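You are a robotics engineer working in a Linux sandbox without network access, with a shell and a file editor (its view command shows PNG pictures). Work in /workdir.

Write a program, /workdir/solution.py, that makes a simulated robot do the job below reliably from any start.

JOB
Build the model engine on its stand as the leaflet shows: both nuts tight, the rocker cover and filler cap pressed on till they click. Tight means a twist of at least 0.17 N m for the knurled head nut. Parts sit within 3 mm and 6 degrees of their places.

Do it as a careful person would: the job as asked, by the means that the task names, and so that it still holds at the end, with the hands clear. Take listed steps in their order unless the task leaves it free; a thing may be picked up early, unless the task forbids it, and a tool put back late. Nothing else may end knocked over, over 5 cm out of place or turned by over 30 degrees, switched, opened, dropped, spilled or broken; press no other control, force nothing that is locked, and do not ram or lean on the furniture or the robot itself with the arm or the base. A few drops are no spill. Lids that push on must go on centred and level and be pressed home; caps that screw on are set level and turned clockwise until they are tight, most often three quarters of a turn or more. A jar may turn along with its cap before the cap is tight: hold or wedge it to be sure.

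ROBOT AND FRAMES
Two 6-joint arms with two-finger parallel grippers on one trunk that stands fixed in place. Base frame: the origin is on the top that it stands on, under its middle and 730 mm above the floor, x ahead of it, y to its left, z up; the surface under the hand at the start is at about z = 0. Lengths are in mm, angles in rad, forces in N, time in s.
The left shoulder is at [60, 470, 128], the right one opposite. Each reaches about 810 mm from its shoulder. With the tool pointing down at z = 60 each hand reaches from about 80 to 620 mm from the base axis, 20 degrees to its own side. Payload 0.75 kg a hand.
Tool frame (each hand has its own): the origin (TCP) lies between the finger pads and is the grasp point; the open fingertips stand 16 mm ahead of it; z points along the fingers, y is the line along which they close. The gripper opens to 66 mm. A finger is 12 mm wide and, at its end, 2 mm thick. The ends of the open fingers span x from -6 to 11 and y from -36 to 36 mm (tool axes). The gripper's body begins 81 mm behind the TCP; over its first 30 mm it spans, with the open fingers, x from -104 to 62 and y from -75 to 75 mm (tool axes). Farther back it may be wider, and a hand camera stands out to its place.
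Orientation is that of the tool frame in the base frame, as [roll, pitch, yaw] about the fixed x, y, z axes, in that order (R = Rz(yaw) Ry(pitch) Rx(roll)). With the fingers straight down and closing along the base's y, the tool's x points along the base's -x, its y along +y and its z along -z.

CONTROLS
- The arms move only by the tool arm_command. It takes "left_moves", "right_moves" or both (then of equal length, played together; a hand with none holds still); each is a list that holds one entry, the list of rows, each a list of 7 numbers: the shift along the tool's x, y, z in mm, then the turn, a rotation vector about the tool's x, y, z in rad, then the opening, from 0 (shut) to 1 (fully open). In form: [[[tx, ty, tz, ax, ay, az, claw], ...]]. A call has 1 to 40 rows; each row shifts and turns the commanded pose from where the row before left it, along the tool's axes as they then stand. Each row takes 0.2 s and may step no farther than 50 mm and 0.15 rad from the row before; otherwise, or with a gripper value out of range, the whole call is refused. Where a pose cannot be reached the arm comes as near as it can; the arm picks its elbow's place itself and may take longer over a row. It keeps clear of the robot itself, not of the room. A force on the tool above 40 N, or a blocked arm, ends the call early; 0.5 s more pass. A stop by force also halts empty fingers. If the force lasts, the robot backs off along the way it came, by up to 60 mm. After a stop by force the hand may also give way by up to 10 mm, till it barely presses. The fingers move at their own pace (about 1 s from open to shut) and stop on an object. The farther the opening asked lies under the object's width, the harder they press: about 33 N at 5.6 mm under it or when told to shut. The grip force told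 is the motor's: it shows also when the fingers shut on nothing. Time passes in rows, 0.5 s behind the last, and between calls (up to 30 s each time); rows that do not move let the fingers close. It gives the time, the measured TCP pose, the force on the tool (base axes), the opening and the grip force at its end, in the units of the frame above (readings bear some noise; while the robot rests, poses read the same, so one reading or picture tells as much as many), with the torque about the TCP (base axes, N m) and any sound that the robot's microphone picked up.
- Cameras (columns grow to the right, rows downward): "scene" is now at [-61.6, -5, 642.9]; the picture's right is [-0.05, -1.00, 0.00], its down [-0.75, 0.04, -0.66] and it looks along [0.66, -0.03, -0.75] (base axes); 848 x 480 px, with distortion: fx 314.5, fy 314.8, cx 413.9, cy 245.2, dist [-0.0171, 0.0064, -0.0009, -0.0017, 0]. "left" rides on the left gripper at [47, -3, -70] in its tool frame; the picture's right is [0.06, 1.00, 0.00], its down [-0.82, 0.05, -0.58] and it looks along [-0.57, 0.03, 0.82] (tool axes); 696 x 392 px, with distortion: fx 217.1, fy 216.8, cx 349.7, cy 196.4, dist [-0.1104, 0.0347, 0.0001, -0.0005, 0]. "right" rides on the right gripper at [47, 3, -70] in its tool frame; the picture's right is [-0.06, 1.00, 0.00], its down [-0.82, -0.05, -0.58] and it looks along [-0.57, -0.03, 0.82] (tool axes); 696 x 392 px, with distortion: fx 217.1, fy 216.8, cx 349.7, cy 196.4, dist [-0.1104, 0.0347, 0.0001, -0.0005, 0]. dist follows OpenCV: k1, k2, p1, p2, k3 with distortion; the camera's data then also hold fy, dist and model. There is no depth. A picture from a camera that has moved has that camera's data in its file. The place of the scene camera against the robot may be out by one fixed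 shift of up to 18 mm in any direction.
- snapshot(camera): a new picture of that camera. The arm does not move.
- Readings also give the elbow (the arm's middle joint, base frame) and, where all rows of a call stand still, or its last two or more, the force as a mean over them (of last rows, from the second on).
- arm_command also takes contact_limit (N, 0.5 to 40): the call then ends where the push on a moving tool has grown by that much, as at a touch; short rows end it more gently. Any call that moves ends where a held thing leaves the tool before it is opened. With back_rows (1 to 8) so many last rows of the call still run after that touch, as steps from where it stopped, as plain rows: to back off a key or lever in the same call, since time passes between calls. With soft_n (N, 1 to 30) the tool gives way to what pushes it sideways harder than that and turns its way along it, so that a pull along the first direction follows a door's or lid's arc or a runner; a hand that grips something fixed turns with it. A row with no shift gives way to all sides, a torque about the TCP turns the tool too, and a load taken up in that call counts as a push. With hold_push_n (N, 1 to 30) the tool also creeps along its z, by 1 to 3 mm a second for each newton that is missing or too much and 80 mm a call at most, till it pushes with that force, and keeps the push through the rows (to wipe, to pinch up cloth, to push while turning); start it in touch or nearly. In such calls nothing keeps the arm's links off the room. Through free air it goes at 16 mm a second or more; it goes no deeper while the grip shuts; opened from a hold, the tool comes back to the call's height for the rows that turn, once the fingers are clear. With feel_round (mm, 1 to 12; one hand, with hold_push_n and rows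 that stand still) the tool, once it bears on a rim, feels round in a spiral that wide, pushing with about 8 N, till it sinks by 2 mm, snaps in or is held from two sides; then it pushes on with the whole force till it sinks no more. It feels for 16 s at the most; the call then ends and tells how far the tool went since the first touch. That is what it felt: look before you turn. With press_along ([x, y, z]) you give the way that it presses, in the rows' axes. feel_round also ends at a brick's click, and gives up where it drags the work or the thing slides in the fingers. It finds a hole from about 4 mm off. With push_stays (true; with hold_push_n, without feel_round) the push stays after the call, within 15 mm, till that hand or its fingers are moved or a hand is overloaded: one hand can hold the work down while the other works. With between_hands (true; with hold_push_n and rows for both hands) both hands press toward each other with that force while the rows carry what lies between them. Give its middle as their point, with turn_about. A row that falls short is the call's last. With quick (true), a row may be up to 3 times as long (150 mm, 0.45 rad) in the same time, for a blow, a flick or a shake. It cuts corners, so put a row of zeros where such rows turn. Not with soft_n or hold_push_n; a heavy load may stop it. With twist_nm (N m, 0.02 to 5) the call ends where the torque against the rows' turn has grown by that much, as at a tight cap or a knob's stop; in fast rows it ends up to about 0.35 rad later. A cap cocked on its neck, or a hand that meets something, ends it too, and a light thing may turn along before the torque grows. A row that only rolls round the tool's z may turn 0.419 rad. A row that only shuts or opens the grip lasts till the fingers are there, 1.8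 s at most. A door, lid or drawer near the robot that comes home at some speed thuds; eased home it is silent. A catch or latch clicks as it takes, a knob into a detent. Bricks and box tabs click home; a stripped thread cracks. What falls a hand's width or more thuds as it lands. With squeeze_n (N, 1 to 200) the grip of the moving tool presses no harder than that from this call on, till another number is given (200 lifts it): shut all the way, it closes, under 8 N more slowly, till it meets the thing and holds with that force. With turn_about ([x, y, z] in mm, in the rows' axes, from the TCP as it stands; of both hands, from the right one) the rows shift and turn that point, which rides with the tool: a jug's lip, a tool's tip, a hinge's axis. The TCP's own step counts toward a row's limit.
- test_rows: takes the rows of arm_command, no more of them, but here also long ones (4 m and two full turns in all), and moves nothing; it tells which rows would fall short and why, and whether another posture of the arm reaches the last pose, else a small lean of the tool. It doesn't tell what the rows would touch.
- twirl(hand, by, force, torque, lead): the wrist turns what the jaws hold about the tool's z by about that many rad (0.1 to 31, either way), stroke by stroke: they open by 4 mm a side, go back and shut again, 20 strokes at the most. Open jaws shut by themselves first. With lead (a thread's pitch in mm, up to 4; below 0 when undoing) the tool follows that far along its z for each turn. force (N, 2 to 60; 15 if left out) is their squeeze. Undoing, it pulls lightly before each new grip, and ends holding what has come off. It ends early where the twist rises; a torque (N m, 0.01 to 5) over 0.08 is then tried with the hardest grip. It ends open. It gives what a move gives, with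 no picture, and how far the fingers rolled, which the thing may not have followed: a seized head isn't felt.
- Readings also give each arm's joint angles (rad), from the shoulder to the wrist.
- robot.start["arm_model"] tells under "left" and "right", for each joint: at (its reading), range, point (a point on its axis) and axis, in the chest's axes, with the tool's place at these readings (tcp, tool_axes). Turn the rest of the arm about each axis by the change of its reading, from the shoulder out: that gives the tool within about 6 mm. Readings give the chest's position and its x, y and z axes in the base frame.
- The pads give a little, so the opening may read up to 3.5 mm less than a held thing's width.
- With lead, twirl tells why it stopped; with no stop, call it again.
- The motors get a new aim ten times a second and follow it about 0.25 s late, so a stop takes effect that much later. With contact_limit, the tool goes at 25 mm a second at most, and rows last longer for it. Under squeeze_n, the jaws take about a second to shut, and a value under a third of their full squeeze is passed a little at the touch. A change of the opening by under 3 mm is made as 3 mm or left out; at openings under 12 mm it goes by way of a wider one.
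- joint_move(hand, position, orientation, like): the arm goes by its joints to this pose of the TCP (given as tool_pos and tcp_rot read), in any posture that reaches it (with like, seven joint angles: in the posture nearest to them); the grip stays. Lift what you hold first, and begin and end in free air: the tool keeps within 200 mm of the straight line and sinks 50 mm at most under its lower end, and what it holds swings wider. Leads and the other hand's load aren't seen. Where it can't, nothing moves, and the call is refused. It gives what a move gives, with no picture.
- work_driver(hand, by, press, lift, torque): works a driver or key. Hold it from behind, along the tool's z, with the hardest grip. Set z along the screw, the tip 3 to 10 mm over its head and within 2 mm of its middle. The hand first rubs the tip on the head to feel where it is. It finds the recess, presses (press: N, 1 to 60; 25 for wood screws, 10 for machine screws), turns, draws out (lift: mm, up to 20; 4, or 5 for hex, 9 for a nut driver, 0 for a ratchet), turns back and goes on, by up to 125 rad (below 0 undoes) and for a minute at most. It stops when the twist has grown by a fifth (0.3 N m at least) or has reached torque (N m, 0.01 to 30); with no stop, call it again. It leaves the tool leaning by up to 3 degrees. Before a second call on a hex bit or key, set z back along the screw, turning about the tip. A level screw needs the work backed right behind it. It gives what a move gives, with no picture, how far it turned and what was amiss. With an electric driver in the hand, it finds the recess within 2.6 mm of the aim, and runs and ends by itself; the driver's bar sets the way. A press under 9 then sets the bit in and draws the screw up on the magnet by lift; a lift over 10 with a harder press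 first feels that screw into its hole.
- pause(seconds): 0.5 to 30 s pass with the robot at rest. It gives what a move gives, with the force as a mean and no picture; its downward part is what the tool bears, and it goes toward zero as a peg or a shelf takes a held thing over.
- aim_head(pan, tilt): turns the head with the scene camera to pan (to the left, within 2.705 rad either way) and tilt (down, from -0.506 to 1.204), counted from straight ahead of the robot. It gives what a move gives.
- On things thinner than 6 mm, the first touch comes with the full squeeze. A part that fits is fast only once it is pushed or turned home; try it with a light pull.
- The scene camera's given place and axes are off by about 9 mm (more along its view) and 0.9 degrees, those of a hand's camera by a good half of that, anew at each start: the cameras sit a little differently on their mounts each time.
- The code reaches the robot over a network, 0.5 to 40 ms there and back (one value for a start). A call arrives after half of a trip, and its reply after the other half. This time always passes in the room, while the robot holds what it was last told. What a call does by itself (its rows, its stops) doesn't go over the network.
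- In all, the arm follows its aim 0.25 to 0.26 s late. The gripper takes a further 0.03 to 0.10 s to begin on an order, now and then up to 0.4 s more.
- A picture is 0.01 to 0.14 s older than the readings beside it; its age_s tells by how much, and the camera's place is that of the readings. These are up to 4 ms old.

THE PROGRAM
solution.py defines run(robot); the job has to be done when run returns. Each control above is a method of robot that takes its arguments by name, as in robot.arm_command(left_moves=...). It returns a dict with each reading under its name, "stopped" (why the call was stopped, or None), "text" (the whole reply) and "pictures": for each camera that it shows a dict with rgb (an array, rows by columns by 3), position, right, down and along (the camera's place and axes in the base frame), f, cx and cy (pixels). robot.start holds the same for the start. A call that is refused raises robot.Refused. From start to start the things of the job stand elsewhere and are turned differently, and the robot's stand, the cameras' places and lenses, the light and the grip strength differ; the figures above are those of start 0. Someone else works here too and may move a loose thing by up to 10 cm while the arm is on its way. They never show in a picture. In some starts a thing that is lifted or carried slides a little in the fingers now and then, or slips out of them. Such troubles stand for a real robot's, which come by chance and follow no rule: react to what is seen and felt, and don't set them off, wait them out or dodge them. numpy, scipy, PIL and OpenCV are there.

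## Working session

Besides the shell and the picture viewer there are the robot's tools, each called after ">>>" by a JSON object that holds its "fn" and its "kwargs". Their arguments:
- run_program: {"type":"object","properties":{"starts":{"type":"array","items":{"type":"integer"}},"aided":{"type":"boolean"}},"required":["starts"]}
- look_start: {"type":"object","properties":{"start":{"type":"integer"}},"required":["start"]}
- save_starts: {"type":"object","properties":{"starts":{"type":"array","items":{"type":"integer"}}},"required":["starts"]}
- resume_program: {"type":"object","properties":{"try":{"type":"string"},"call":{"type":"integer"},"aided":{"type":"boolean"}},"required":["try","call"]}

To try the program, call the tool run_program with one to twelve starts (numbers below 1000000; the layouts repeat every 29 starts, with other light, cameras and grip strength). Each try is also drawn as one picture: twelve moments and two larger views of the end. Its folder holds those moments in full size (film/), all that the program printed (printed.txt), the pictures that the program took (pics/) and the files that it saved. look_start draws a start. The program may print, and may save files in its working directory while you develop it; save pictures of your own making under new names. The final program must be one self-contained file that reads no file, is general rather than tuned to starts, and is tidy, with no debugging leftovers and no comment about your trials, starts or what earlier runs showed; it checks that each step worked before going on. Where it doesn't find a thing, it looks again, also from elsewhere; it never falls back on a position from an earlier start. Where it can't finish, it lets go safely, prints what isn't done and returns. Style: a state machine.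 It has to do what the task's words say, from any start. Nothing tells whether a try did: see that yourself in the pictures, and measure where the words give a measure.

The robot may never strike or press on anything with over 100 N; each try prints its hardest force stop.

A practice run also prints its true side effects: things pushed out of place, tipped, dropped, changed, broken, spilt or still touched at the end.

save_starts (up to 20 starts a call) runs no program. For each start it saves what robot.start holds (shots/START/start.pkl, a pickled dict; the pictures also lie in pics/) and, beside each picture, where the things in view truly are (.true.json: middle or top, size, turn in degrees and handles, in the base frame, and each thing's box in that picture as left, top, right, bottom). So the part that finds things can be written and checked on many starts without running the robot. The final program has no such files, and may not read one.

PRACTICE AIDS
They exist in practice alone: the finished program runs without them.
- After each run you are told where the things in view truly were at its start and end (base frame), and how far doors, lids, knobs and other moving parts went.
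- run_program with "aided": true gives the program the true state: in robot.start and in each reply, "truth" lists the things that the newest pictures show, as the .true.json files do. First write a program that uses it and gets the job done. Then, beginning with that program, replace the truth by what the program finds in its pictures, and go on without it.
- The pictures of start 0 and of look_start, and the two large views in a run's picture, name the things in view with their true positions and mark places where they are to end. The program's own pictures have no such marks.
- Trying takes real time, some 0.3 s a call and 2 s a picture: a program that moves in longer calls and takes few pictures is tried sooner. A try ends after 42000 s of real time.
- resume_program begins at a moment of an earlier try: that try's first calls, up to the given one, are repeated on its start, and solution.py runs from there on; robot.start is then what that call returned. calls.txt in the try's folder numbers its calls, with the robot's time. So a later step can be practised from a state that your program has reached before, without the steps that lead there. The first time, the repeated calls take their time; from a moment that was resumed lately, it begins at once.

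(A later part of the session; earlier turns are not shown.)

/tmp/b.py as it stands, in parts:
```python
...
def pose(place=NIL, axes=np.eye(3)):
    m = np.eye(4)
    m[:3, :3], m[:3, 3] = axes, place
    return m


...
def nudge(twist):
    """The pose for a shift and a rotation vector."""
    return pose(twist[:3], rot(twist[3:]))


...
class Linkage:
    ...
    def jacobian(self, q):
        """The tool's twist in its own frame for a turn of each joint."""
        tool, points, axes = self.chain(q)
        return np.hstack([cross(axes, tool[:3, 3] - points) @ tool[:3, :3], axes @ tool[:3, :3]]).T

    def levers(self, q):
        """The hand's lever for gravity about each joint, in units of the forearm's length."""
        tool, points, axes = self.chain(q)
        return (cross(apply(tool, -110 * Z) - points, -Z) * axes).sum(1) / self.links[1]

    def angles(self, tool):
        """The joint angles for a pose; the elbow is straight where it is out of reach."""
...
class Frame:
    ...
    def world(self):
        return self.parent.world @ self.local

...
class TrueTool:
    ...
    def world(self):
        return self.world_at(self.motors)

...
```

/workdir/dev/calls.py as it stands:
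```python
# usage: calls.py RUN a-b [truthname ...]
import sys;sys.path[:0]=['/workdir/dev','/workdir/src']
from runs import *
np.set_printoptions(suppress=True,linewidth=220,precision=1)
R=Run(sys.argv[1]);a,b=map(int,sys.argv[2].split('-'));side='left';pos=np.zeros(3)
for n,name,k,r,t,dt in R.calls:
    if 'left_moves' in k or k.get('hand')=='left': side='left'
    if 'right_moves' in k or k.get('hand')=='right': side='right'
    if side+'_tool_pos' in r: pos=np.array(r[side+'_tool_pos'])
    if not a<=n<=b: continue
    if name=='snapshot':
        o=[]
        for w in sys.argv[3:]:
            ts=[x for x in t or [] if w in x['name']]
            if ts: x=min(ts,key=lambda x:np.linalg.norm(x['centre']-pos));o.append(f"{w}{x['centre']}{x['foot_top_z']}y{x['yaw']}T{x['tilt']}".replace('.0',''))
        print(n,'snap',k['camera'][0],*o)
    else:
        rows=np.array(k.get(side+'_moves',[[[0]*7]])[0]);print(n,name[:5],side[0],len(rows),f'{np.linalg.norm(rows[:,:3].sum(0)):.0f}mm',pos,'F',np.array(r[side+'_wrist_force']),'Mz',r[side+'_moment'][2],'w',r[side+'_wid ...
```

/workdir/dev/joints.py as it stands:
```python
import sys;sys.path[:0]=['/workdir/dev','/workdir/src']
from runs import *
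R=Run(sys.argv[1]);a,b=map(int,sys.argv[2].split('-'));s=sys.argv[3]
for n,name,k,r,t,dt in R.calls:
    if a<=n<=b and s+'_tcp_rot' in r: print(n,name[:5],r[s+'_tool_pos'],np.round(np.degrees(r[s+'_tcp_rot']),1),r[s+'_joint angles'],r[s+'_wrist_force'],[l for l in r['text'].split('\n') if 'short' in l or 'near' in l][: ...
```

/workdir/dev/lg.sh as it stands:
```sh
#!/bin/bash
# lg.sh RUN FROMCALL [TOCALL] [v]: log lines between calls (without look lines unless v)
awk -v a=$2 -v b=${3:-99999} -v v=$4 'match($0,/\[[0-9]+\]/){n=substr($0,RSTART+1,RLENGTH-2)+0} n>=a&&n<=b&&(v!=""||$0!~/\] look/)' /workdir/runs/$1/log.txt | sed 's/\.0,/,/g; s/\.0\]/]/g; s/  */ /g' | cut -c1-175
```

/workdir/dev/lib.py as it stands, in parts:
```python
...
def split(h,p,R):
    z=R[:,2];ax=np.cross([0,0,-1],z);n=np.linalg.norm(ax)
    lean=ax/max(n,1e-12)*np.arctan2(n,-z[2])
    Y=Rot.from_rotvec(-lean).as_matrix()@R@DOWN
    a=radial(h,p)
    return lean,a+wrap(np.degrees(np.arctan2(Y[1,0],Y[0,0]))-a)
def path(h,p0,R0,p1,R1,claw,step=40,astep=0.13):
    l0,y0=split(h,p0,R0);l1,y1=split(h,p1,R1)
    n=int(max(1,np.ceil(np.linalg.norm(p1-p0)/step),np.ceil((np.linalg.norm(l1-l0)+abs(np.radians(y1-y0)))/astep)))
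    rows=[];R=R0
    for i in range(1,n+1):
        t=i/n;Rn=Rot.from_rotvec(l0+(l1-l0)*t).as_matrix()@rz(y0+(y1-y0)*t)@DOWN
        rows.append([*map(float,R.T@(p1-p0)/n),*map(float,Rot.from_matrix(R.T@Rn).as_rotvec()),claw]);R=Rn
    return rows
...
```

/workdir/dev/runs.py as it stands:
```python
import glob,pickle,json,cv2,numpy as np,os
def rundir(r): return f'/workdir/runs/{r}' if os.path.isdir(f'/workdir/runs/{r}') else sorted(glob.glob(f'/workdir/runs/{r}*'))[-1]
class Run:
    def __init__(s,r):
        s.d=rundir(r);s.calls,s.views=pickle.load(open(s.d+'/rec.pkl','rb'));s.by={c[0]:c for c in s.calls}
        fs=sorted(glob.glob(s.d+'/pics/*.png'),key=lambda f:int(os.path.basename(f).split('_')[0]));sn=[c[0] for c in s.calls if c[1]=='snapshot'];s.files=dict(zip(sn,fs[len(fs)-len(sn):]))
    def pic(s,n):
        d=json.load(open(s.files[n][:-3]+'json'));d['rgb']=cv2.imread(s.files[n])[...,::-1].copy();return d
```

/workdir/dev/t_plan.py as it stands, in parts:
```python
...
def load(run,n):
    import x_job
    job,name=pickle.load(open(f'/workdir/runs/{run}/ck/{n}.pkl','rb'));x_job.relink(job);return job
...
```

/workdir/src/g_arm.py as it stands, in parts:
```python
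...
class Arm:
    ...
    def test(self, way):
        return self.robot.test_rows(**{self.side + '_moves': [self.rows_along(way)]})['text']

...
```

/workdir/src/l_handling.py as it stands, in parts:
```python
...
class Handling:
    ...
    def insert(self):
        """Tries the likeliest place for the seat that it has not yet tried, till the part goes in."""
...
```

```bash
cd /workdir; cat /tmp/mem.log | tr '\n' ';'; for d in runs/040_*; do echo $d; dev/brief.sh $(basename $d) | grep -E "SEARCH|RIM|!!|END|Given|Error|CRASH|THUD|force" | cut -c1-330; done
```

```text
07:09 396 1 0.19;07:13 1303 33 1.30;07:17 1343 33 0.23;07:21 1362 33 0.25;07:25 1411 33 0.14;07:29 1416 33 0.06;07:33 1421 33 0.13;07:37 1437 33 0.12;07:41 1441 33 0.05;07:45 1457 33 0.01;07:49 1468 33 0.20;07:53 1476 33 0.16;07:57 1337 29 0.11;08:01 1212 25 0.09;08:05 813 14 0.20;08:09 490 5 0.00;08:13 466 5 0.01;runs/040_start119
++++++ SEARCH[27,t56]i+i+i+i+i+i+ii+i+i+iiiiii+
[156] block l2.1 [20,20] a t11.9/0.7 RIM1.4 aaa t4.4/0.2 t0.3/0.5 t-3.4/0.8 t-5.2/1.2 t-10.9/1.4 end 1.4 [0.1 -1.3] 0.1 |0.85
[352] piston l1.8 [21,20] aaaa RIM1.4 aaaa end 15.5 [-0.6 0.4] 0.1 |0.97
[405] gasket l1.7 [20,20]  STOP[416] the held thing left t !!stopped in row 6 (left hand): the held thing left the tool; t RECOVER[416,t546] SEARCH[421,t552]+
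[424] gasket l1.7 [20,20] aaa t5.6/6.9 RIM-4.8 aa t4.6/0.1 t1.1/0.0 t-3.0/0.2 t-7.5/0.9 t-10.6/1.0 |0.87[0.3 -0.1 1.6 -0.1 0.1 -0. ]
[497] head r0.9 [0,0] a t11.6/0.2 RIM1.1 aa t5.9/0.1 t0.3/0.1 t-4.6/0.4 t-10.1/0.4 end 0.5 [-0.1 0.5] 0.4 |0.78
END 944 1165.9 3347 63
runs/040_start124
++++++ SEARCH[27,t55]i+i+i+i+i+ii+i+i+ii+iiii+
[718] nut r0.8 [0,0]  SEARCH[723,t816]i+
[872] ler cap r0.5 [0,0] aaaa RIM3.1 a end -1.1 [0.8 1.3] 0.6 RIM-6.8 aa end -0.9 [0.7 1.2] 0.4 RIM-6.9 a RIM-0.7  !!the filler cap would not go onto its seat RECOVER[945,t1115] SET_DOWN[947,t1118]
[956] ler cap r0.5 [0,1] aa end -0.6 [0.3 0.4] 0.7 RIM-6.5 aaa SNAP end -0.2 [0.2 0.3] 0.8 POP |0.89
END 1098 1239.4 3244 66
runs/040_start125
++++++ SEARCH[27,t55]i+i+i+i+i+i+i+i+i+i+
[528] head r0.9 [0,0] aaa t10.6/0.4 RIM0.1 aaa t4.6/0.2 t1.5/0.2 t-3.5/0.3 t-7.2/0.5 end 0.6 [0.9 -2.5] 0.1 |0.73
[760] nut r0.7 [0,0] aa RIM1.9 aaaaaa RIM0.4 aaaaaa RIM0.4 aaa end 7.7 [1. 1. 0.] 0.0.,,.,,.,.,,,,.,,,.,.,,,,,.,,,,,.,,,,,,,, !!the fingers did not get round the nut RECOVER[919,t962].,,,,,,,,, T0.12,0.18,0.28,0.29] |0.75
[968] r cover r0.7 [0,0] aaaaaa RIM6.8 aaaaaa RIM7.1 aaaaaa RIM11.0 aaaaaa RIM6.9  !!the rocker cover would not go onto its seat RECOVER[1049,t1095]aaaaaa RIM6.9 aaaaaa RIM6.6 aaaaaa RIM6.8 aaaaaa RIM6.9  !!the rocker cover would not go onto its seat RECOVER[1121,t1160] SET_DOWN[1123,t1162]
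[1132] r cover r0.7 [0,0] aaaaaa RIM6.3 aaaaaa RIM6.3 aaaaaa RIM4.5 aaaaaa RIM5.9  !!the rocker cover would not go onto its seat RECOVER[1215,t1247]
Given up (the rocker cover would not go onto its seat). Not done: rocker cover, filler cap, exhaust stack, air cleaner
END 1215 1247.4 3309 64
runs/040_start128
++++++ SEARCH[27,t56]i+i+i+i+i+i+i+i+i+i+
[280] piston l1.5 [20,20] aaa RIM0.9 a end 15.3 [-0.1 0.6] 0.0 |0.98
[520] gasket l1.7 [20,20] aa t11.7/0.6 RIM1.2 aa t4.5/0.5 t-0.9/0.2 t-6.4/0.1 t-9.8/0.2 |0.81
[694] nut l1.2 [10,10] aa RIM-1.1 aa end 7.4 [0. 0.5] 0.1.,.,.,,.,,,.,,,.,,.,, STOP[791] the torque grew by th,, T0.25,0.22,0.26,0.26] |0.74[0.3 0.1 2.6 -0.4 0.3 0. ]
END 1084 1119.7 2984 56
runs/040_start133
++++++ SEARCH[27,t58]i+i+i+i+i+i+i+i+i+i+
[435] piston r0.7 [0,0]  SEARCH[440,t428]i+
[475] gasket l1.7 [20,20] aaa t2.9/5.0 RIM-7.6 aa t5.8/6.9 RIM-4.6 a t12.1/0.3 RIM1.6 a t2.1/0.7 t-2.8/1.2 t-6.9/2.1 t-12.2/2.7 t-12.9/1.3 |0.88
END 1015 1147.9 3832 60
runs/040_start135
++++++ SEARCH[27,t56]i+i+i+i+i+i+i+i+i+i+
[98]  filter l1.9 [20,20] aaaaaa RIM-3.5 a end -1.3 [1.1 1.7] 0.1 |0.7
END 1010 1144.9 3249 53
runs/040_start138
++++++ SEARCH[27,t56]ii+ii+i+i+i+i+i+i+i+i+
END 884 971.2 2778 49
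runs/040_start140
++++++ SEARCH[27,t56]i+i+i+i+i+i+i+i+ii+iiiii+
[89] adiator l2.2 [30,30] aa RIM0.1 aa end 0.1 [6.5 -8.6] 1.2 RIM-10.0 aaaaaa end 0.8 [3.5 -3.9] 0.1 |0.94
[198] block l1.1 [10,10] aaa t11.7/1.3 RIM1.2 aaa t12.4/2.1 RIM1.8 aaa t11.7/1.7 RIM1.2 a t11.0/0.7 RIM0.6 aaaaa t11.4/1.4 RIM0.8 a t6.1/0.2 t0.6/0.2 t-4.4/0.2 t-9.9/0.6 end 0.2 [0.6 -0.8] 0.5 |0.89
END 1098 1252.8 3486 65
```

```bash
cd /workdir; dev/lg.sh 040_start125 968 1015 | cut -c1-150; python3 dev/calls.py 040_start125 981-1000 cover stand | cut -c1-200; python3 dev/joints.py 040_start125 985-997 right
```

```text
 share 0.75
 seated True [-0.1 0.4 0.9 0.1 0.2 0. ]
 seated True [-0.1 0.4 0.9 0.1 0.2 0. ]
== [968] t=1021 real=2929 CHOOSE rocker cover 
== [968] t=1021 real=2929 PICK rocker cover me [ 259.2 -330.3 17.7] z9.2 y41.3 T0.3 | true [258, -331, 21] [9, 33] y41.0 T0
 move rocker cover right cost 0.7 mounts True lean [0, 0] goal [369.6 -46.6 116.8] T0
== [979] t=1031 real=2941 INSERT rocker cover me [ 258.5 -329.9 52.4] z43.9 y41.4 T1.0 | true [258, -331, 55] [43, 67] y41.0 T0
 align [0. 0. 0.] [ 2. 2.8 -0. ] 0.3 10.4
 align [0. 0. 0.] [ 2.2 3.3 -0. ] -0.1 10.5
 align [0. 0. 0.] [ 3.8 4.9 -0. ] 0.5 10.6
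 align [0. 0. 0.] [ 3.1 4. -0. ] -0.3 10.9
 align [0. 0. 0.] [ 3.1 4.2 -0. ] 0.2 12.6
 align [0. 0. 0.] [ 3.8 3.6 -0. ] -0.2 11.2
 sink 12.0 F0 -> 13.8 [ 6.4 8. -0. ] [5.6 7.3 2.6]
 sink 12.0 F0 -> 13.6 [ 9.7 12.2 -0. ] [5. 5.7 4.5]
 rim 6.8 [ 9.5 12.4 -0. ] -> 6.8 [ 9.5 12.4 -0. ] -0.9
 align [0. 0. 0.] [ 3.3 3.9 -0. ] 0.0 11.3
 align [0. 0. 0.] [ 4. 5.4 -0. ] 0.2 9.9
 align [0. 0. 0.] [ 3.5 4.5 -0. ] -0.0 11.0
 align [0. 0. 0.] [ 3.5 4.7 -0. ] 0.1 11.0
 align [0. 0. 0.] [ 3.6 4. -0. ] 0.1 11.2
 align [0. 0. 0.] [ 3.7 5.1 -0. ] 0.3 10.9
 sink 12.0 F0 -> 13.8 [ 7.5 9.8 -0. ] [5.7 8.2 2.7]
 rim 7.1 [ 7.5 9.6 -0. ] -> 7.1 [ 7.5 9.6 -0. ] -0.9
981 snap r cover[375, -48, 164][151, 177]y95T1 stand[370, -39, 70][9, 130]y-85T0
982 arm_c r 4 5mm [374.9 -43.6 157.4] F [6.3 8.5 2. ] Mz 0.05 w 32.8  
983 snap r cover[374, -46, 152][139, 165]y95T2 stand[370, -39, 70][9, 130]y-85T0
984 arm_c r 6 7mm [372.8 -41.6 150.9] F [5.6 7.8 1.8] Mz -0.04 w 32.8  
985 snap r cover[372, -44, 145][133, 158]y95T1 stand[370, -39, 70][9, 130]y-85T0
986 arm_c r 6 1mm [372.9 -41.1 151. ] F [6.1 8.2 0.7] Mz -0.06 w 32.8  
987 snap r cover[372, -44, 145][133, 158]y95T1 stand[370, -39, 70][9, 130]y-85T0
988 arm_c r 6 1mm [374.7 -40.2 151.4] F [5.4 7.9 0.9] Mz -0.01 w 32.8  
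989 snap r cover[374, -43, 146][133, 158]y95T2 stand[370, -39, 70][9, 130]y-85T0
990 arm_c r 6 1mm [373.9 -41.1 151.7] F [5.7 8.1 1.7] Mz -0.04 w 32.8  
991 snap r cover[373, -44, 146][134, 159]y94T1 stand[370, -39, 70][9, 130]y-85T0
992 arm_c r 6 0mm [373.8 -40.2 152.8] F [5.4 8.5 1.2] Mz -0.03 w 32.8  
993 snap r cover[373, -43, 147][135, 160]y95T1 stand[370, -39, 70][9, 130]y-85T0
994 arm_c r 6 1mm [374.3 -40.8 151.5] F [6.3 8.9 1.7] Mz -0.03 w 32.8  
995 snap r cover[373, -43, 146][133, 159]y94T2 stand[370, -39, 70][9, 130]y-85T0
996 arm_c r 5 7mm [376.9 -37.2 147.7] F [5.6 7.3 2.6] Mz 0.03 w 32.8  
997 arm_c r 5 6mm [379.7 -33.5 147.4] F [5.  5.7 4.5] Mz 0.03 w 32.8  
998 snap r cover[379, -36, 142][127, 157]y95T5 stand[370, -39, 70][9, 130]y-85T0
999 arm_c r 2 10mm [381.6 -30.  157.2] F [-4.8 -6.4 -2.3] Mz 0.02 w 32.8  
1000 snap r cover[381, -32, 152][136, 168]y95T6 stand[370, -39, 70][9, 130]y-85T0
986 arm_c [372.9, -41.1, 151.0] [-176.8   -2.3  -85.8] [0.967, 0.66, 0.0, 0.84, -0.07, 1.639, -0.686] [6.1, 8.2, 0.7] []
988 arm_c [374.7, -40.2, 151.4] [-176.7   -2.3  -85.2] [0.965, 0.667, 0.0, 0.826, -0.07, 1.644, -0.696] [5.4, 7.9, 0.9] []
990 arm_c [373.9, -41.1, 151.7] [-176.9   -2.1  -86. ] [0.963, 0.661, 0.0, 0.834, -0.065, 1.642, -0.684] [5.7, 8.1, 1.7] []
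992 arm_c [373.8, -40.2, 152.8] [-176.9   -2.1  -85.5] [0.965, 0.665, 0.0, 0.822, -0.065, 1.649, -0.693] [5.4, 8.5, 1.2] []
994 arm_c [374.3, -40.8, 151.5] [-176.6   -2.   -85.9] [0.963, 0.658, 0.0, 0.84, -0.068, 1.634, -0.686] [6.3, 8.9, 1.7] []
996 arm_c [376.9, -37.2, 147.7] [-175.7   -0.9  -85.7] [0.963, 0.653, 0.0, 0.86, -0.068, 1.592, -0.686] [5.6, 7.3, 2.6] []
997 arm_c [379.7, -33.5, 147.4] [-174.5    0.6  -85.6] [0.963, 0.642, 0.0, 0.881, -0.068, 1.548, -0.686] [5.0, 5.7, 4.5] []
```

```bash
cd /workdir; dev/lg.sh 040_start124 880 1020 | cut -c1-130
```

```text
== [883] t=1056 real=2740 INSERT filler cap me [ 455.3 -357.1 51.8] z44.8 y0.3 T0.4 | true [453, -359, 52] [45, 59] y136.0 T1
 align [0. 0. 0.] [0.3 1.4 0. ] 0.0 8.2
 align [0. 0. 0.] [ 0.8 -0.9 -0. ] -0.0 3.8
 align [0. 0. 0.] [-0.6 -1. -0. ] -0.0 7.0
 align [0. 0. 0.] [ 0.4 -0.2 0. ] 0.0 8.3
 sink 12.0 F0 -> 9.0 [0.9 0.3 0. ] [4.9 6.1 3.2]
 sink 9.0 F0 -> 9.0 [1. 0.4 0. ] [2.1 3.3 6.6]
 sink 6.0 F2.5 -> 9.0 [1. 0.4 0. ] [1.9 4.5 7.6]
 rim 3.1 [1. 0.4 0. ] -> 0.6 [1.3 1. 0. ] 2.0
 align [-0.5 0. 0. ] [-0.4 -0. -0. ] -0.0 7.2
 sink 12.0 F0 -> 6.1 [-0.3 0.7 0. ] [-0.9 1.5 7.4]
 sink 6.1 F0 -> 5.9 [-0.5 0.6 0. ] [ 0. 0.1 10.7]
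 sink 5.9 F2.5 -> 1.5 [-0.6 -0. -0. ] [-0.1 1.2 6.3]
 sink 5.0 F0 -> 1.1 [-0.7 0.2 -0. ] [0.7 1.8 8.2]
 sink 5.0 F2.5 -> 0.6 [-0.7 0.1 -0. ] [ 2.1 1.8 10.3]
 sink 5.0 F5.0 -> 0.6 [-0.6 0.2 -0. ] [ 0.3 3. 13.5]
 sink 5.0 F10.0 -> 0.4 [-0.5 0.2 -0. ] [-0.1 2.5 17.7]
 sink 5.0 F15.0 -> 0.1 [0.2 0.5 0. ] [-0.1 3.1 22.4]
 sink 5.0 F20.0 -> -1.3 [0.2 0.6 0. ] [-0.7 1. 26. ]
 sink 3.7 F25.0 -> -1.4 [0.2 0.5 0. ] [ 1.4 4.3 30.9]
 sink 3.6 F30.0 -> -1.3 [0.2 0.5 0. ] [ 0. 2.9 36.8]
 end -1.1 [0.8 1.3 0. ] 0.6
 rim -6.8 [0.8 1.2 0. ] -> -6.8 [0.8 1.2 0. ] 3.5
 align [0.2 0.8 0. ] [-0.4 -0.4 -0. ] 0.0 3.6
 align [0.2 0.8 0. ] [0.1 1.6 0. ] 0.0 5.9
 sink 11.9 F0 -> -0.0 [0.5 0.5 0. ] [-0.3 0.3 2.3]
 sink 5.0 F0 -> -0.6 [0.6 0.4 0. ] [1.6 2.5 7.8]
 sink 4.4 F2.5 -> -1.0 [0.7 0.4 0. ] [-0.2 2.1 10.4]
 sink 4.0 F5.0 -> -1.0 [0.7 0.4 0. ] [ 1.4 1.3 13.4]
 sink 4.0 F10.0 -> -0.9 [0.7 0.4 0. ] [-0.4 1.6 16.5]
 sink 4.1 F15.0 -> -0.9 [0.7 0.4 0. ] [ 0.1 2.4 20.7]
 sink 4.1 F20.0 -> -0.8 [0.8 0.3 0. ] [ 0.5 3.8 29.9]
 sink 4.2 F25.0 -> -0.9 [0.7 0.6 0. ] [-1.2 1.9 33. ]
 end -0.9 [0.7 1.2 0. ] 0.4
 rim -6.9 [0.7 1.1 0. ] -> -6.9 [0.7 1.1 0. ] 3.6
 align [-0.2 -1. 0. ] [ 0.3 -1. -0. ] 0.0 5.0
 sink 11.0 F0 -> 5.6 [ 0.7 -1.2 -0. ] [-1.1 0.6 13.2]
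 sink 5.6 F0 -> 5.6 [ 0.8 -1.2 0. ] [ 0.1 1.6 10.1]
 sink 5.6 F2.5 -> 5.7 [ 0.8 -1.2 0. ] [-1.2 0.1 12.6]
 sink 5.7 F5.0 -> 5.6 [ 0.8 -1.1 0. ] [-0.7 0.4 14. ]
 sink 5.6 F10.0 -> 5.8 [ 0.8 -1.1 0. ] [-2. 0.6 16.2]
 sink 5.8 F15.0 -> 5.1 [ 1.2 -1.1 0. ] [-1. 1.9 24.4]
 rim -0.7 [ 1.4 -0.7 0. ] -> -0.3 [ 1.3 -0.9 0. ] 3.4
Setback: the filler cap would not go onto its seat
== [945] t=1115 real=2960 RECOVER filler cap me [365. -47.1 157. ] z150.1 y74.1 T6.1 | true [362, -50, 159] [150, 168] y-149.0 T13
== [947] t=1118 real=2964 SET_DOWN filler cap me [364.6 -47.5 173. ] z166.0 y74.1 T6.0 | true [362, -50, 159] [150, 168] y-149.0 T
 sink 4.0 F0 -> -0.1 [ 90.1 -313.2 -1.7] [ 0.9 -0.3 2.4]
 sink 3.0 F0 -> -0.5 [ 90.2 -313.1 -1.7] [-0.4 0.9 11.7]
 sink 3.0 F2.5 -> -0.5 [ 90.2 -313.2 -1.7] [-2.6 0.7 12.8]
== [956] t=1129 real=2988 CHOOSE filler cap me [ 455.3 -359.1 15.6] z8.6 y0.7 T0.0 | true [453, -361, 16] [9, 23] y138.0 T0
== [956] t=1129 real=2989 PICK filler cap me [ 455.3 -359.1 15.6] z8.6 y0.7 T0.0 | true [453, -361, 16] [9, 23] y138.0 T0
 move filler cap right cost 0.5 mounts True lean [0, 1] goal [363.8 -46.4 133.8] T1
== [967] t=1138 real=2998 INSERT filler cap me [ 455.5 -360.4 51. ] z44.0 y0.5 T0.1 | true [453, -362, 52] [45, 59] y138.0 T0
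 align [0. 0. 0.] [-1. 1.2 -0. ] -0.0 5.0
 align [0. 0. 0.] [-0.2 -0.6 -0. ] 0.0 6.4
 sink 12.0 F0 -> 1.3 [-0.7 -0.3 -0. ] [5.6 8.7 2.4]
 sink 5.0 F0 -> 0.3 [-0.6 0. -0. ] [4.6 7. 2. ]
 sink 5.0 F2.5 -> 0.3 [-0.2 0.2 -0. ] [4.7 6.9 6.3]
 sink 5.0 F5.0 -> 0.1 [-0.1 0.2 0. ] [3.1 6.1 7.1]
 sink 5.0 F10.0 -> -0.1 [-0.2 0. -0. ] [ 2.8 4.4 12.9]
 sink 4.9 F15.0 -> -1.0 [-0.2 -0. -0. ] [ 2.3 4.5 16.2]
 sink 4.0 F20.0 -> -0.8 [-0.1 -0. -0. ] [-0.3 2. 20.8]
 sink 4.2 F25.0 -> -0.8 [-0.2 -0. -0. ] [ 1.6 4. 27.9]
 sink 4.2 F30.0 -> -0.7 [-0.1 -0.1 -0. ] [ 2.7 7.4 33.8]
 end -0.6 [0.3 0.4 0. ] 0.7
 rim -6.5 [0.2 0.3 0. ] -> -6.5 [0.2 0.3 0. ] 2.0
 align [0.2 0.2 0. ] [0.6 1.3 0. ] 0.0 6.6
 align [0.2 0.2 0. ] [-0.7 0.5 -0. ] -0.0 5.7
 align [0.2 0.2 0. ] [1.1 0.6 0. ] 0.0 4.0
 sink 10.0 F0 -> 4.4 [-0. 0.1 0. ] [3.9 6.5 1.5]
 sink 4.4 F0 -> 0.3 [-0.3 0.1 -0. ] [4.8 7.3 1.8]
 sink 5.0 F0 -> 0.1 [-0.1 0.3 0. ] [4.3 6.4 4.1]
 sink 5.0 F2.5 -> 0.1 [-0.2 0.2 -0. ] [4.4 6.5 5.5]
 sink 5.0 F5.0 -> 0.1 [-0.1 0.1 0. ] [3.4 6. 9.5]
 sink 5.0 F10.0 -> -0.1 [-0.1 0.2 0. ] [ 2.6 5.3 13. ]
 sink 4.9 F15.0 -> -0.6 [-0.2 0.4 0. ] [ 3.1 5.2 17.5]
 sink 4.4 F20.0 -> -0.4 [-0.2 0.4 0. ] [ 1.1 3.2 22. ]
 [1003] arm_command None {'heard': 'snap'}
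 sink 4.6 F25.0 -> -0.3 [-0.2 0.4 0. ] [ 3.5 7.5 30.5]
 end -0.2 [0.2 0.3 0. ] 0.8
 [1005] arm_command None {'heard': 'pop'}
== [1005] t=1176 real=3130 CHECK filler cap me [364.1 -47.1 140.8] z133.8 y45.1 T0.8 | true [362, -49, 141] [134, 149] y-178.0 T4
 share 0.89
 seated True [ 0.4 -0.2 0.1 0. 0. 0. ]
 seated True [ 0.4 -0.2 0.1 0. 0. 0. ]
== [1007] t=1178 real=3134 CHOOSE exhaust stack 
== [1007] t=1178 real=3134 PICK exhaust stack me [ 249.3 -336.7 39.1] z9.1 y-0.2 T0.0 | true [248, -338, 39] [9, 69] y-129.0 T0
 move exhaust stack right cost 0.5 mounts True lean [0, 1] goal [325.6 -74.4 111.7] T1
== [1018] t=1189 real=3147 INSERT exhaust stack me [ 250.9 -336.1 74.9] z44.9 y0.0 T0.7 | true [249, -338, 75] [44, 105] y-132.0 T
```

```bash
cd /workdir; cat dev/runs.py; cat dev/harness.py; python3 dev/calls.py 040_start124 996-1007 cap cover | cut -c1-200
```

```text
import glob,pickle,json,cv2,numpy as np,os
def rundir(r): return f'/workdir/runs/{r}' if os.path.isdir(f'/workdir/runs/{r}') else sorted(glob.glob(f'/workdir/runs/{r}*'))[-1]
class Run:
    def __init__(s,r):
        s.d=rundir(r);s.calls,s.views=pickle.load(open(s.d+'/rec.pkl','rb'));s.by={c[0]:c for c in s.calls}
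        fs=sorted(glob.glob(s.d+'/pics/*.png'),key=lambda f:int(os.path.basename(f).split('_')[0]));sn=[c[0] for c in s.calls if c[1]=='snapshot'];s.files=dict(zip(sn,fs[len(fs)-len(sn):]))
    def pic(s,n):
        d=json.load(open(s.files[n][:-3]+'json'));d['rgb']=cv2.imread(s.files[n])[...,::-1].copy();return d
import sys,pickle,time,os,traceback,glob
import numpy as np
sys.path[:0]=['/workdir/src']
import h_world as hw
np.set_printoptions(suppress=True,linewidth=220,precision=1)
class Rec:
    def __init__(s,robot,n=0):
        s._r=robot;s.Refused=robot.Refused;s.n=n;s.calls=[];s.views=[];s.truth=robot.start.get('truth') or [];s.start={k:v for k,v in robot.start.items() if k!='truth'};s.clock=robot.start.get('clock',0);s.t0=time.time()
    def __getattr__(s,name):
        if name.startswith('_'): raise AttributeError(name)
        def f(**k):
            s.n+=1;t0=time.time()
            try: r=dict(getattr(s._r,name)(**k))
            except s.Refused as e: print(f'  [{s.n}] REFUSED',name,e);raise
            t=r.pop('truth',None)
            if t and name=='snapshot': s.truth=t
            s.clock=r.get('clock',s.clock);s.calls.append((s.n,name,k,{a:b for a,b in r.items() if a!='pictures'},t,time.time()-t0))
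            extra={a:b for a,b in r.items() if not a.startswith(('left','right','chest','head','clock','text','pictures','stopped','stops so','taken','every row'))}
            if r.get('stopped') or extra: print(f'  [{s.n}] {name}',r.get('stopped'),extra)
            return r
        return f
    def __reduce__(s): return (current,())
REC=[None]
def current(): return REC[0]
_vi=hw.View.__init__
def vi(self,world,camera,data):
    _vi(self,world,camera,data);r=REC[0]
    if r is not None:
        flush();r.last=(r.n,'scene' if camera is world.scene else [a.side for a in world.arms if a.camera is camera][0],self)
def flush():
    r=REC[0];l=r.__dict__.pop('last',None)
    if l: r.views.append((l[0],l[1],[(p.name,f.outline.pixels.astype('f4'),getattr(f,'hits',None),f.share,f.surprise,f.relative,getattr(f,'good',None)) for p,f in l[2].fits.items() if f.count>=14],l[2].camera.world))
hw.View.__init__=vi
def fits(v): return ' '.join(f'{p.name[-6:]}:{f.count},{f.share:.2f},{f.surprise:.1f}'+('' if getattr(f,'good',1) else '!') for p,f in v.fits.items() if f.count>=14)
def checkpoint(obj): os.makedirs('ck',exist_ok=True);pickle.dump(obj,open(f'ck/{REC[0].n}.pkl','wb'))
def main(robot,body,resume=None):
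    sys.stdout=open('log.txt','w',buffering=1);r=REC[0]=Rec(robot,resume[1] if resume else 0)
    try: body(r,pickle.load(open(f'/workdir/runs/{resume[0]}/ck/{resume[1]}.pkl','rb')) if resume else None)
    except Exception: traceback.print_exc(file=sys.stdout);print('CRASH',file=sys.__stdout__)
    flush();pickle.dump((r.calls,r.views),open('rec.pkl','wb'));print('END',r.n,r.clock,round(time.time()-r.t0),round(time.process_time()))
996 arm_c r 3 1mm [365.6 -47.1 150. ] F [4.8 7.3 1.8] Mz 0.0 w 15.8  
997 arm_c r 3 5mm [365.7 -47.1 149.8] F [4.3 6.4 4.1] Mz 0.01 w 15.8  
998 arm_c r 3 5mm [365.5 -47.4 149.8] F [4.4 6.5 5.5] Mz 0.02 w 15.8  
999 arm_c r 3 6mm [365.5 -47.6 149.8] F [3.4 6.  9.5] Mz 0.02 w 15.8  
1000 arm_c r 3 9mm [365.4 -47.7 149.6] F [ 2.6  5.3 13. ] Mz -0.02 w 15.8  
1001 arm_c r 3 9mm [365.1 -47.6 149.1] F [ 3.1  5.2 17.5] Mz -0.02 w 15.8  
1002 arm_c r 3 9mm [365.  -47.8 149.2] F [ 1.1  3.2 22. ] Mz 0.08 w 15.8  
1003 arm_c r 3 9mm [364.9 -48.  149.3] F [ 3.5  7.5 30.5] Mz -0.01 w 15.8 snap 
1004 snap r cap[362, -49, 141][134, 149]y-178T4 cover[362, -48, 129][117, 141]y90T0
1005 arm_c r 2 46mm [362.5 -46.  149.5] F [0.9 2.5 0.5] Mz 0.0 w 25.0 pop 
1006 arm_c r 7 40mm [362.1 -46.1 192.3] F [-4.8 -7.  -3.5] Mz -0.01 w 25.0  
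1007 snap r cap[362, -48, 142][135, 149]y-176T0 cover[362, -48, 129][117, 141]y90T0
```

```bash
cd /workdir; cat > dev/taus.py <<'E'
# taus.py RUN a-b side : aim-motors and joint torques ; taus.py RUN... : friction statistics
from t_plan import *
np.set_printoptions(suppress=True,linewidth=220,precision=1)
def trace(run,side):
    R=Run(run);ck=min(int(f[:-4]) for f in os.listdir(R.d+'/ck'));a=[a for a in load(os.path.basename(R.d),ck).world.arms if a.side==side][0];L=a.linkage;aim=None;out=[]
    for n,name,k,r,t,_ in R.calls:
        if side+'_tool_pos' not in r: continue
        P=pose(r[side+'_tool_pos'],Rotation.from_euler('xyz',r[side+'_tcp_rot']).as_matrix());q=L.angles(P)
        if name=='joint_move' and k['hand']==side: aim=pose(k['position'],Rotation.from_euler('xyz',k['orientation']).as_matrix())
        elif name=='arm_command' and side+'_moves' in k and aim is not None:
            for row in k[side+'_moves'][0]: aim=aim@nudge(np.array(row[:6]))
        else: continue
        if r['stopped']: aim=None;continue
        F=np.array(r[side+'_wrist_force']);tau=L.jacobian(q).T@np.r_[P[:3,:3].T@F,P[:3,:3].T@r[side+'_moment']*1000]/1000
        out.append((n,q,L.angles(aim)-q,tau,F,L.levers(q)))
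    return out
if __name__=='__main__':
  if '-' in sys.argv[2:3][0]:
    a,b=map(int,sys.argv[2].split('-'));last=0
    for n,q,d,tau,F,lv in trace(sys.argv[1],sys.argv[3]):
        if a<=n<=b: print(n,'dq',((q-last)*1e3).round().astype(int),'lead',(d*1e3).round().astype(int),'tau',tau.round(2).tolist(),F)
        last=q
  else:
    for run in sys.argv[1:]:
      for side in('left','right'):
        T=trace(run,side);Q,D,TAU,F,LV=(np.array([t[i] for t in T]) for i in range(1,6));dq=np.diff(Q,axis=0,prepend=Q[:1]);D=D-Arm.DROOP_PER_LEVER*LV;ok=(F[:,2]<4)&(abs(dq).max(1)<.3)
        print(run[-12:],side[0],*[f"{np.median(D[ok&(dq[:,j]<-.01),j])*1e3:4.0f}..{np.median(D[ok&(dq[:,j]>.01),j])*1e3:<4.0f}" for j in range(6)])
E
export OMP_NUM_THREADS=1; python3 dev/taus.py 040_start125 979-1002 right; python3 dev/taus.py 040_start124 990-1008 right; python3 dev/taus.py $(cd runs; ls -d 040* 039* 038*) 2>/dev/null
```

```text
980 dq [  326   873 -1633   -21   764  -617] lead [  6 -37  33   2 -22  -3] tau [-0.04, 1.26, 2.21, 0.07, 1.67, 0.04] [-5.2 -7.  -3.2]
982 dq [  2 -24  84   5 -77   9] lead [  7 -62  44   4 -21   3] tau [0.04, -0.72, -2.39, -0.09, -2.09, -0.05] [6.3 8.5 2. ]
984 dq [  5  -1  23   0 -23   0] lead [  1 -61  43  -3 -22  -2] tau [0.0, -0.66, -2.19, -0.02, -1.84, 0.04] [5.6 7.8 1.8]
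986 dq [ 1  5 -9 -1  6  8] lead [  1 -63  46  -3 -25  -7] tau [-0.11, -0.08, -1.97, -0.04, -1.98, 0.06] [6.1 8.2 0.7]
988 dq [ -1   8 -15  -2   5 -12] lead [  1 -69  57  -2 -30   4] tau [0.15, -0.21, -1.9, 0.01, -1.86, 0.01] [5.4 7.9 0.9]
990 dq [-1 -6  9  4 -3 13] lead [  2 -63  48  -5 -27  -5] tau [0.06, -0.66, -2.24, 0.01, -1.96, 0.04] [5.7 8.1 1.7]
992 dq [  1   4 -10   0   6  -8] lead [  0 -68  60  -5 -35   0] tau [0.32, -0.32, -2.05, 0.09, -1.94, 0.03] [5.4 8.5 1.2]
994 dq [  0  -6  16  -3 -14   7] lead [  0 -62  45   0 -25  -5] tau [0.06, -0.6, -2.4, -0.01, -2.13, 0.03] [6.3 8.9 1.7]
996 dq [  0  -4  20   0 -40  -1] lead [  2 -62  52   1 -31   2] tau [-0.08, -1.19, -2.45, -0.03, -1.83, -0.03] [5.6 7.3 2.6]
997 dq [  0 -12  24   0 -47   1] lead [  3 -51  43   1 -22   2] tau [-0.33, -2.28, -2.79, -0.17, -1.55, -0.03] [5.  5.7 4.5]
999 dq [  1   1 -33   0  10   0] lead [  3 -36  28   1 -21  -1] tau [0.07, 0.98, 2.09, 0.04, 1.59, -0.02] [-4.8 -6.4 -2.3]
1001 dq [ -2  17 -13   8  78  -5] lead [  1 -69  55  -5 -31  -5] tau [0.57, -1.07, -2.68, 0.21, -2.17, 0.05] [5.5 9.5 2.5]
991 dq [  4 -11  23  -9 -13   4] lead [ -6 -36   0  -1  -4  -8] tau [0.06, -0.71, -2.06, 0.04, -1.69, 0.08] [4.9 7.3 2. ]
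993 dq [-5  8 -9  6  3 -5] lead [ -3 -42   8  -5  -8  -3] tau [0.03, -0.63, -2.31, -0.02, -2.03, 0.03] [6.  8.5 1.9]
995 dq [  0 -13  43   0 -36   0] lead [ -2 -31   5  -1  -8   0] tau [0.4, -0.51, -1.74, 0.07, -1.44, -0.07] [3.9 6.5 1.5]
996 dq [  1  -6  24  -1 -22   0] lead [ -1 -36   0  -1  -1  -1] tau [0.2, -0.68, -2.09, -0.01, -1.67, -0.01] [4.8 7.3 1.8]
997 dq [  0  -7  13   1 -13   1] lead [  0 -35  12  -2 -11  -1] tau [0.15, -1.91, -2.61, -0.04, -1.48, -0.02] [4.3 6.4 4.1]
998 dq [  0 -16  28   1 -26   0] lead [ -2 -19   0  -3   2   0] tau [0.15, -2.63, -3.09, -0.03, -1.51, -0.03] [4.4 6.5 5.5]
999 dq [  0 -13  23  -2 -23   0] lead [ -4 -13   8   0  -1   0] tau [0.42, -4.73, -4.15, -0.02, -1.34, -0.03] [3.4 6.  9.5]
1000 dq [ -1 -13  24   1 -24  -1] lead [-6  0 14 -3  1  1] tau [0.5, -6.61, -5.11, -0.01, -1.22, 0.02] [ 2.6  5.3 13. ]
1001 dq [  1 -11  22   0 -22   1] lead [-10  11  23  -1   0  -2] tau [0.26, -8.81, -6.45, -0.09, -1.19, 0.01] [ 3.1  5.2 17.5]
1002 dq [  0 -14  24   0 -24   0] lead [-13  25  26  -2   5   0] tau [0.59, -11.28, -7.44, -0.14, -0.83, -0.09] [ 1.1  3.2 22. ]
1003 dq [  0 -11  18   0 -19   1] lead [-16  35  39  -1   1  -2] tau [0.8, -15.28, -10.85, -0.32, -1.66, -0.03] [ 3.5  7.5 30.5]
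1005 dq [ 5 -2  3  1 -4 -1] lead [ -6 -24  -3  -2  -2   0] tau [0.37, -0.12, -0.61, 0.11, -0.44, -0.01] [0.9 2.5 0.5]
1006 dq [   1   15 -169   -2  160    1] lead [ -1 -14 -10   0  -5  -2] tau [-0.09, 1.23, 2.39, 0.06, 1.69, 0.01] [-4.8 -7.  -3.5]
1008 dq [-335 -904 1409    4 -426  -61] lead [-6 -9 -6  0 -1 -7] tau [0.14, -0.08, -1.08, 0.11, -0.62, 0.06] [2.2 2.5 0.4]
038_start117 l   -3..7      -9..12    -16..-3     -1..1       3..5      -3..2   
038_start117 r   -2..5     -14..9      -1..14      0..-3     -7..-4     -1..5   
038_start122 l   -8..2     -10..9     -13..5      -1..4       0..4      -6..5   
038_start122 r   -8..17    -13..7      -6..10      9..1      -1..0      -2..12  
039_start121 l   -6..3     -18..2      -6..12     -2..-3      1..8      -2..4   
039_start121 r   -6..7     -11..9      -8..8      -3..2      -0..3       1..9   
039_start126 l  -51..3     -16..11     -9..5      -4..-2     -2..2      -6..1   
039_start126 r   -5..-9    -14..7      -6..11     -2..-2     -2..3      -4..9   
039_start132 l   -5..1     -10..9     -15..-1     -2..4       3..8      -7..1   
039_start132 r   -5..36    -12..10    -14..5      -1..3       0..4      -5..3   
039_start144 l   -3..2     -11..11    -10..5      -1..1      -1..2      -1..4   
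039_start144 r   -4..6     -13..8      -6..9       3..4      -2..1      -4..12  
040_start119 l   -7..3     -18..12     -0..20     -2..4     -11..-4     -1..6   
040_start119 r   -4..4     -19..5      -3..12      5..-2     -4..-0     -0..11  
040_start124 l   -4..1     -18..4      -8..5      -1..1       3..5      -5..-3  
040_start124 r   -8..-5    -13..9      -0..12     -4..0      -7..-3      1..8   
040_start125 l   -5..nan   -13..12    -15..2      -2..4       1..4     -10..6   
040_start125 r   -3..3     -19..-3     27..37     -1..-2    -16..-17    -3..6   
040_start128 l   -5..nan    -9..12    -16..-2     -3..2       0..3      -9..1   
040_start128 r   -5..1     -11..10     -9..6       1..2      -1..0      -4..1   
040_start133 l   -9..nan   -15..7      -2..11     -5..1      -4..-2     -8..0   
040_start133 r   -6..3     -13..8       0..13      1..-3     -6..-5     -2..5   
040_start135 l   -2..-2    -19..7       6..16     -6..-3     -7..-6     -3..9   
040_start135 r   -6..6     -13..6      -5..12      0..-3     -1..-0     -5..1   
040_start138 l   -3..3     -12..11    -10..7      -6..-0     -4..1      -6..4   
040_start138 r   -9..nan   -12..8      -5..8      -1..2      -1..1      -7..6   
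040_start140 l   -5..1     -18..5      -4..13     -0..-0     -3..0      -5..4   
040_start140 r   -3..6     -12..10     -6..5      -0..-1     -1..2      -2..7   
```

```bash
cd /workdir; export OMP_NUM_THREADS=1; python3 dev/taus.py 040_start125 735-800 right | cut -c1-150; python3 - <<'E'
import sys; sys.path.insert(0,'dev')
from runs import *
R=Run('040_start125')
for c in R.calls:
    if 700<=c[0]<=800 and c[1] in('joint_move','test_rows'): print(c[0],c[1],c[3]['text'][:300].replace('\n',' '))
E
```

```text
762 dq [-161  710 -328    6 -380 -583] lead [ -6 -14  14   0 -12  -7] tau [0.23, -0.65, -0.42, 0.05, 0.04, 0.03] [0.  0.6 1.6]
764 dq [  0  25  54  -4 -85   3] lead [  1 -14  12  -5 -11   3] tau [-0.2, -0.62, -0.6, -0.08, -0.11, -0.02] [ 0.9 -0.4  1.4]
766 dq [  5  23  19 -10 -39  13] lead [  0 -13  14  -1 -17  -5] tau [-0.11, -0.67, -0.37, -0.01, 0.07, 0.02] [ 0.  -0.2  1.7]
768 dq [  0  14  10   5 -25 -10] lead [ -6 -13  13   2 -13  -9] tau [-0.2, -0.72, -0.41, -0.11, 0.07, 0.02] [ 0.1 -0.4  1.8]
769 dq [ 0  0  0 -3  1  0] lead [ -3 -26   7   2 -14  -7] tau [-0.35, -0.1, -0.61, -0.15, -0.34, -0.02] [ 2.1 -0.6 -0.1]
771 dq [  1 -53 -44   2 100  -5] lead [ -4 -38  -2  -2 -12  -7] tau [0.42, 1.54, 0.83, 0.24, -0.17, 0.04] [ 0.2  1.1 -3.8]
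773 dq [ 747   94 -534    3  444  384] lead [  3 -25  10   1 -16  -3] tau [-0.55, 0.99, 2.13, -0.13, 1.31, -0.04] [-3.4 -6.  -2.8]
775 dq [  0 -10  66  -4 -60  -2] lead [  6 -51  30  -4 -23   1] tau [0.21, -0.35, -2.07, 0.03, -1.55, 0.02] [4.8 6.5 1.4]
777 dq [  9  -3  29  -5 -36   5] lead [ -2 -28  26  -1 -16  -8] tau [0.25, -0.75, -0.96, 0.11, -0.38, 0.06] [0.9 2.1 1.8]
779 dq [-2  6 -3  3 10 -3] lead [ -1 -29  31  -5 -24  -4] tau [0.06, 0.04, 0.66, 0.11, 0.51, 0.03] [-1.9 -2.  -0.3]
781 dq [  0  -5  18  -1 -29   1] lead [  2 -17  38  -2 -29   1] tau [-0.02, -5.86, -3.58, -0.23, 0.25, -0.04] [ 0.2  0.1 12.8]
783 dq [  1  -6 -27  -1  26   0] lead [  2 -48   8  -1 -15  -3] tau [0.1, 1.32, 0.7, 0.11, -0.13, 0.02] [ 0.1  0.5 -2.8]
785 dq [  2  -8  21  -7 -10   4] lead [ -3 -25  26  -3 -17  -4] tau [0.15, -0.76, -0.56, 0.07, -0.07, 0.04] [-0.1  0.5  1.6]
787 dq [  0   9 -10  -6  10   6] lead [ -3 -27  35   1 -23  -8] tau [0.05, -0.62, -0.42, 0.04, 0.0, 0.04] [0.  0.3 1.4]
789 dq [-1 -4  6  8 -9 -3] lead [ -1 -30  30  -6 -19  -6] tau [0.05, -0.31, -0.7, 0.04, -0.38, 0.02] [1.3 1.8 0.9]
791 dq [ 1  0 -4 -4  1 -4] lead [ -1 -30  33  -5 -19   0] tau [0.1, -0.48, -0.8, 0.1, -0.4, 0.07] [1.1 1.9 1.2]
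793 dq [-1  0  6 -3 -2  3] lead [  0 -29  27  -5 -16   0] tau [0.31, -0.85, -1.17, 0.14, -0.49, 0.0] [1.3 2.6 2.1]
795 dq [ 1 -3  0  5  0  6] lead [  0 -26  28 -10 -15  -4] tau [0.43, -0.62, -0.85, 0.22, -0.39, 0.06] [0.4 2.1 1.4]
797 dq [  0   6  16   0 -22  -1] lead [  3 -26  42  -5 -33   4] tau [0.06, -4.23, -2.87, -0.09, -0.09, -0.02] [0.7 1.  9.2]
798 dq [ 0 -3  4 -1 -6  0] lead [  3 -18  36  -4 -31   3] tau [-0.04, -5.55, -3.58, -0.16, 0.05, -0.02] [ 0.6  0.6 12.1]
800 dq [  0  -3 -34  -3  37   2] lead [  3 -51  14  -2 -19  -2] tau [-0.03, 1.54, 0.84, 0.04, -0.14, 0.01] [ 0.3  0.3 -3.3]
739 test_rows every row is in reach
740 joint_move clock: 707.4 left_tool_pos: [361.2, 10.7, 141.7] left_tcp_rot: [-3.134, 0.01, 0.187] left_wrist_force: [-5.1, 7.7, -1.1] left_moment: [-0.08, -0.06, -0.1] left_width: 20.7 left_finger_force: 8.8 left_joint angles: [0.988, 0.789, 0.0, 0.635, 0.007, 1.73, -1.967] left_elbow: [200.0, 257.1, 296.9] righ
```

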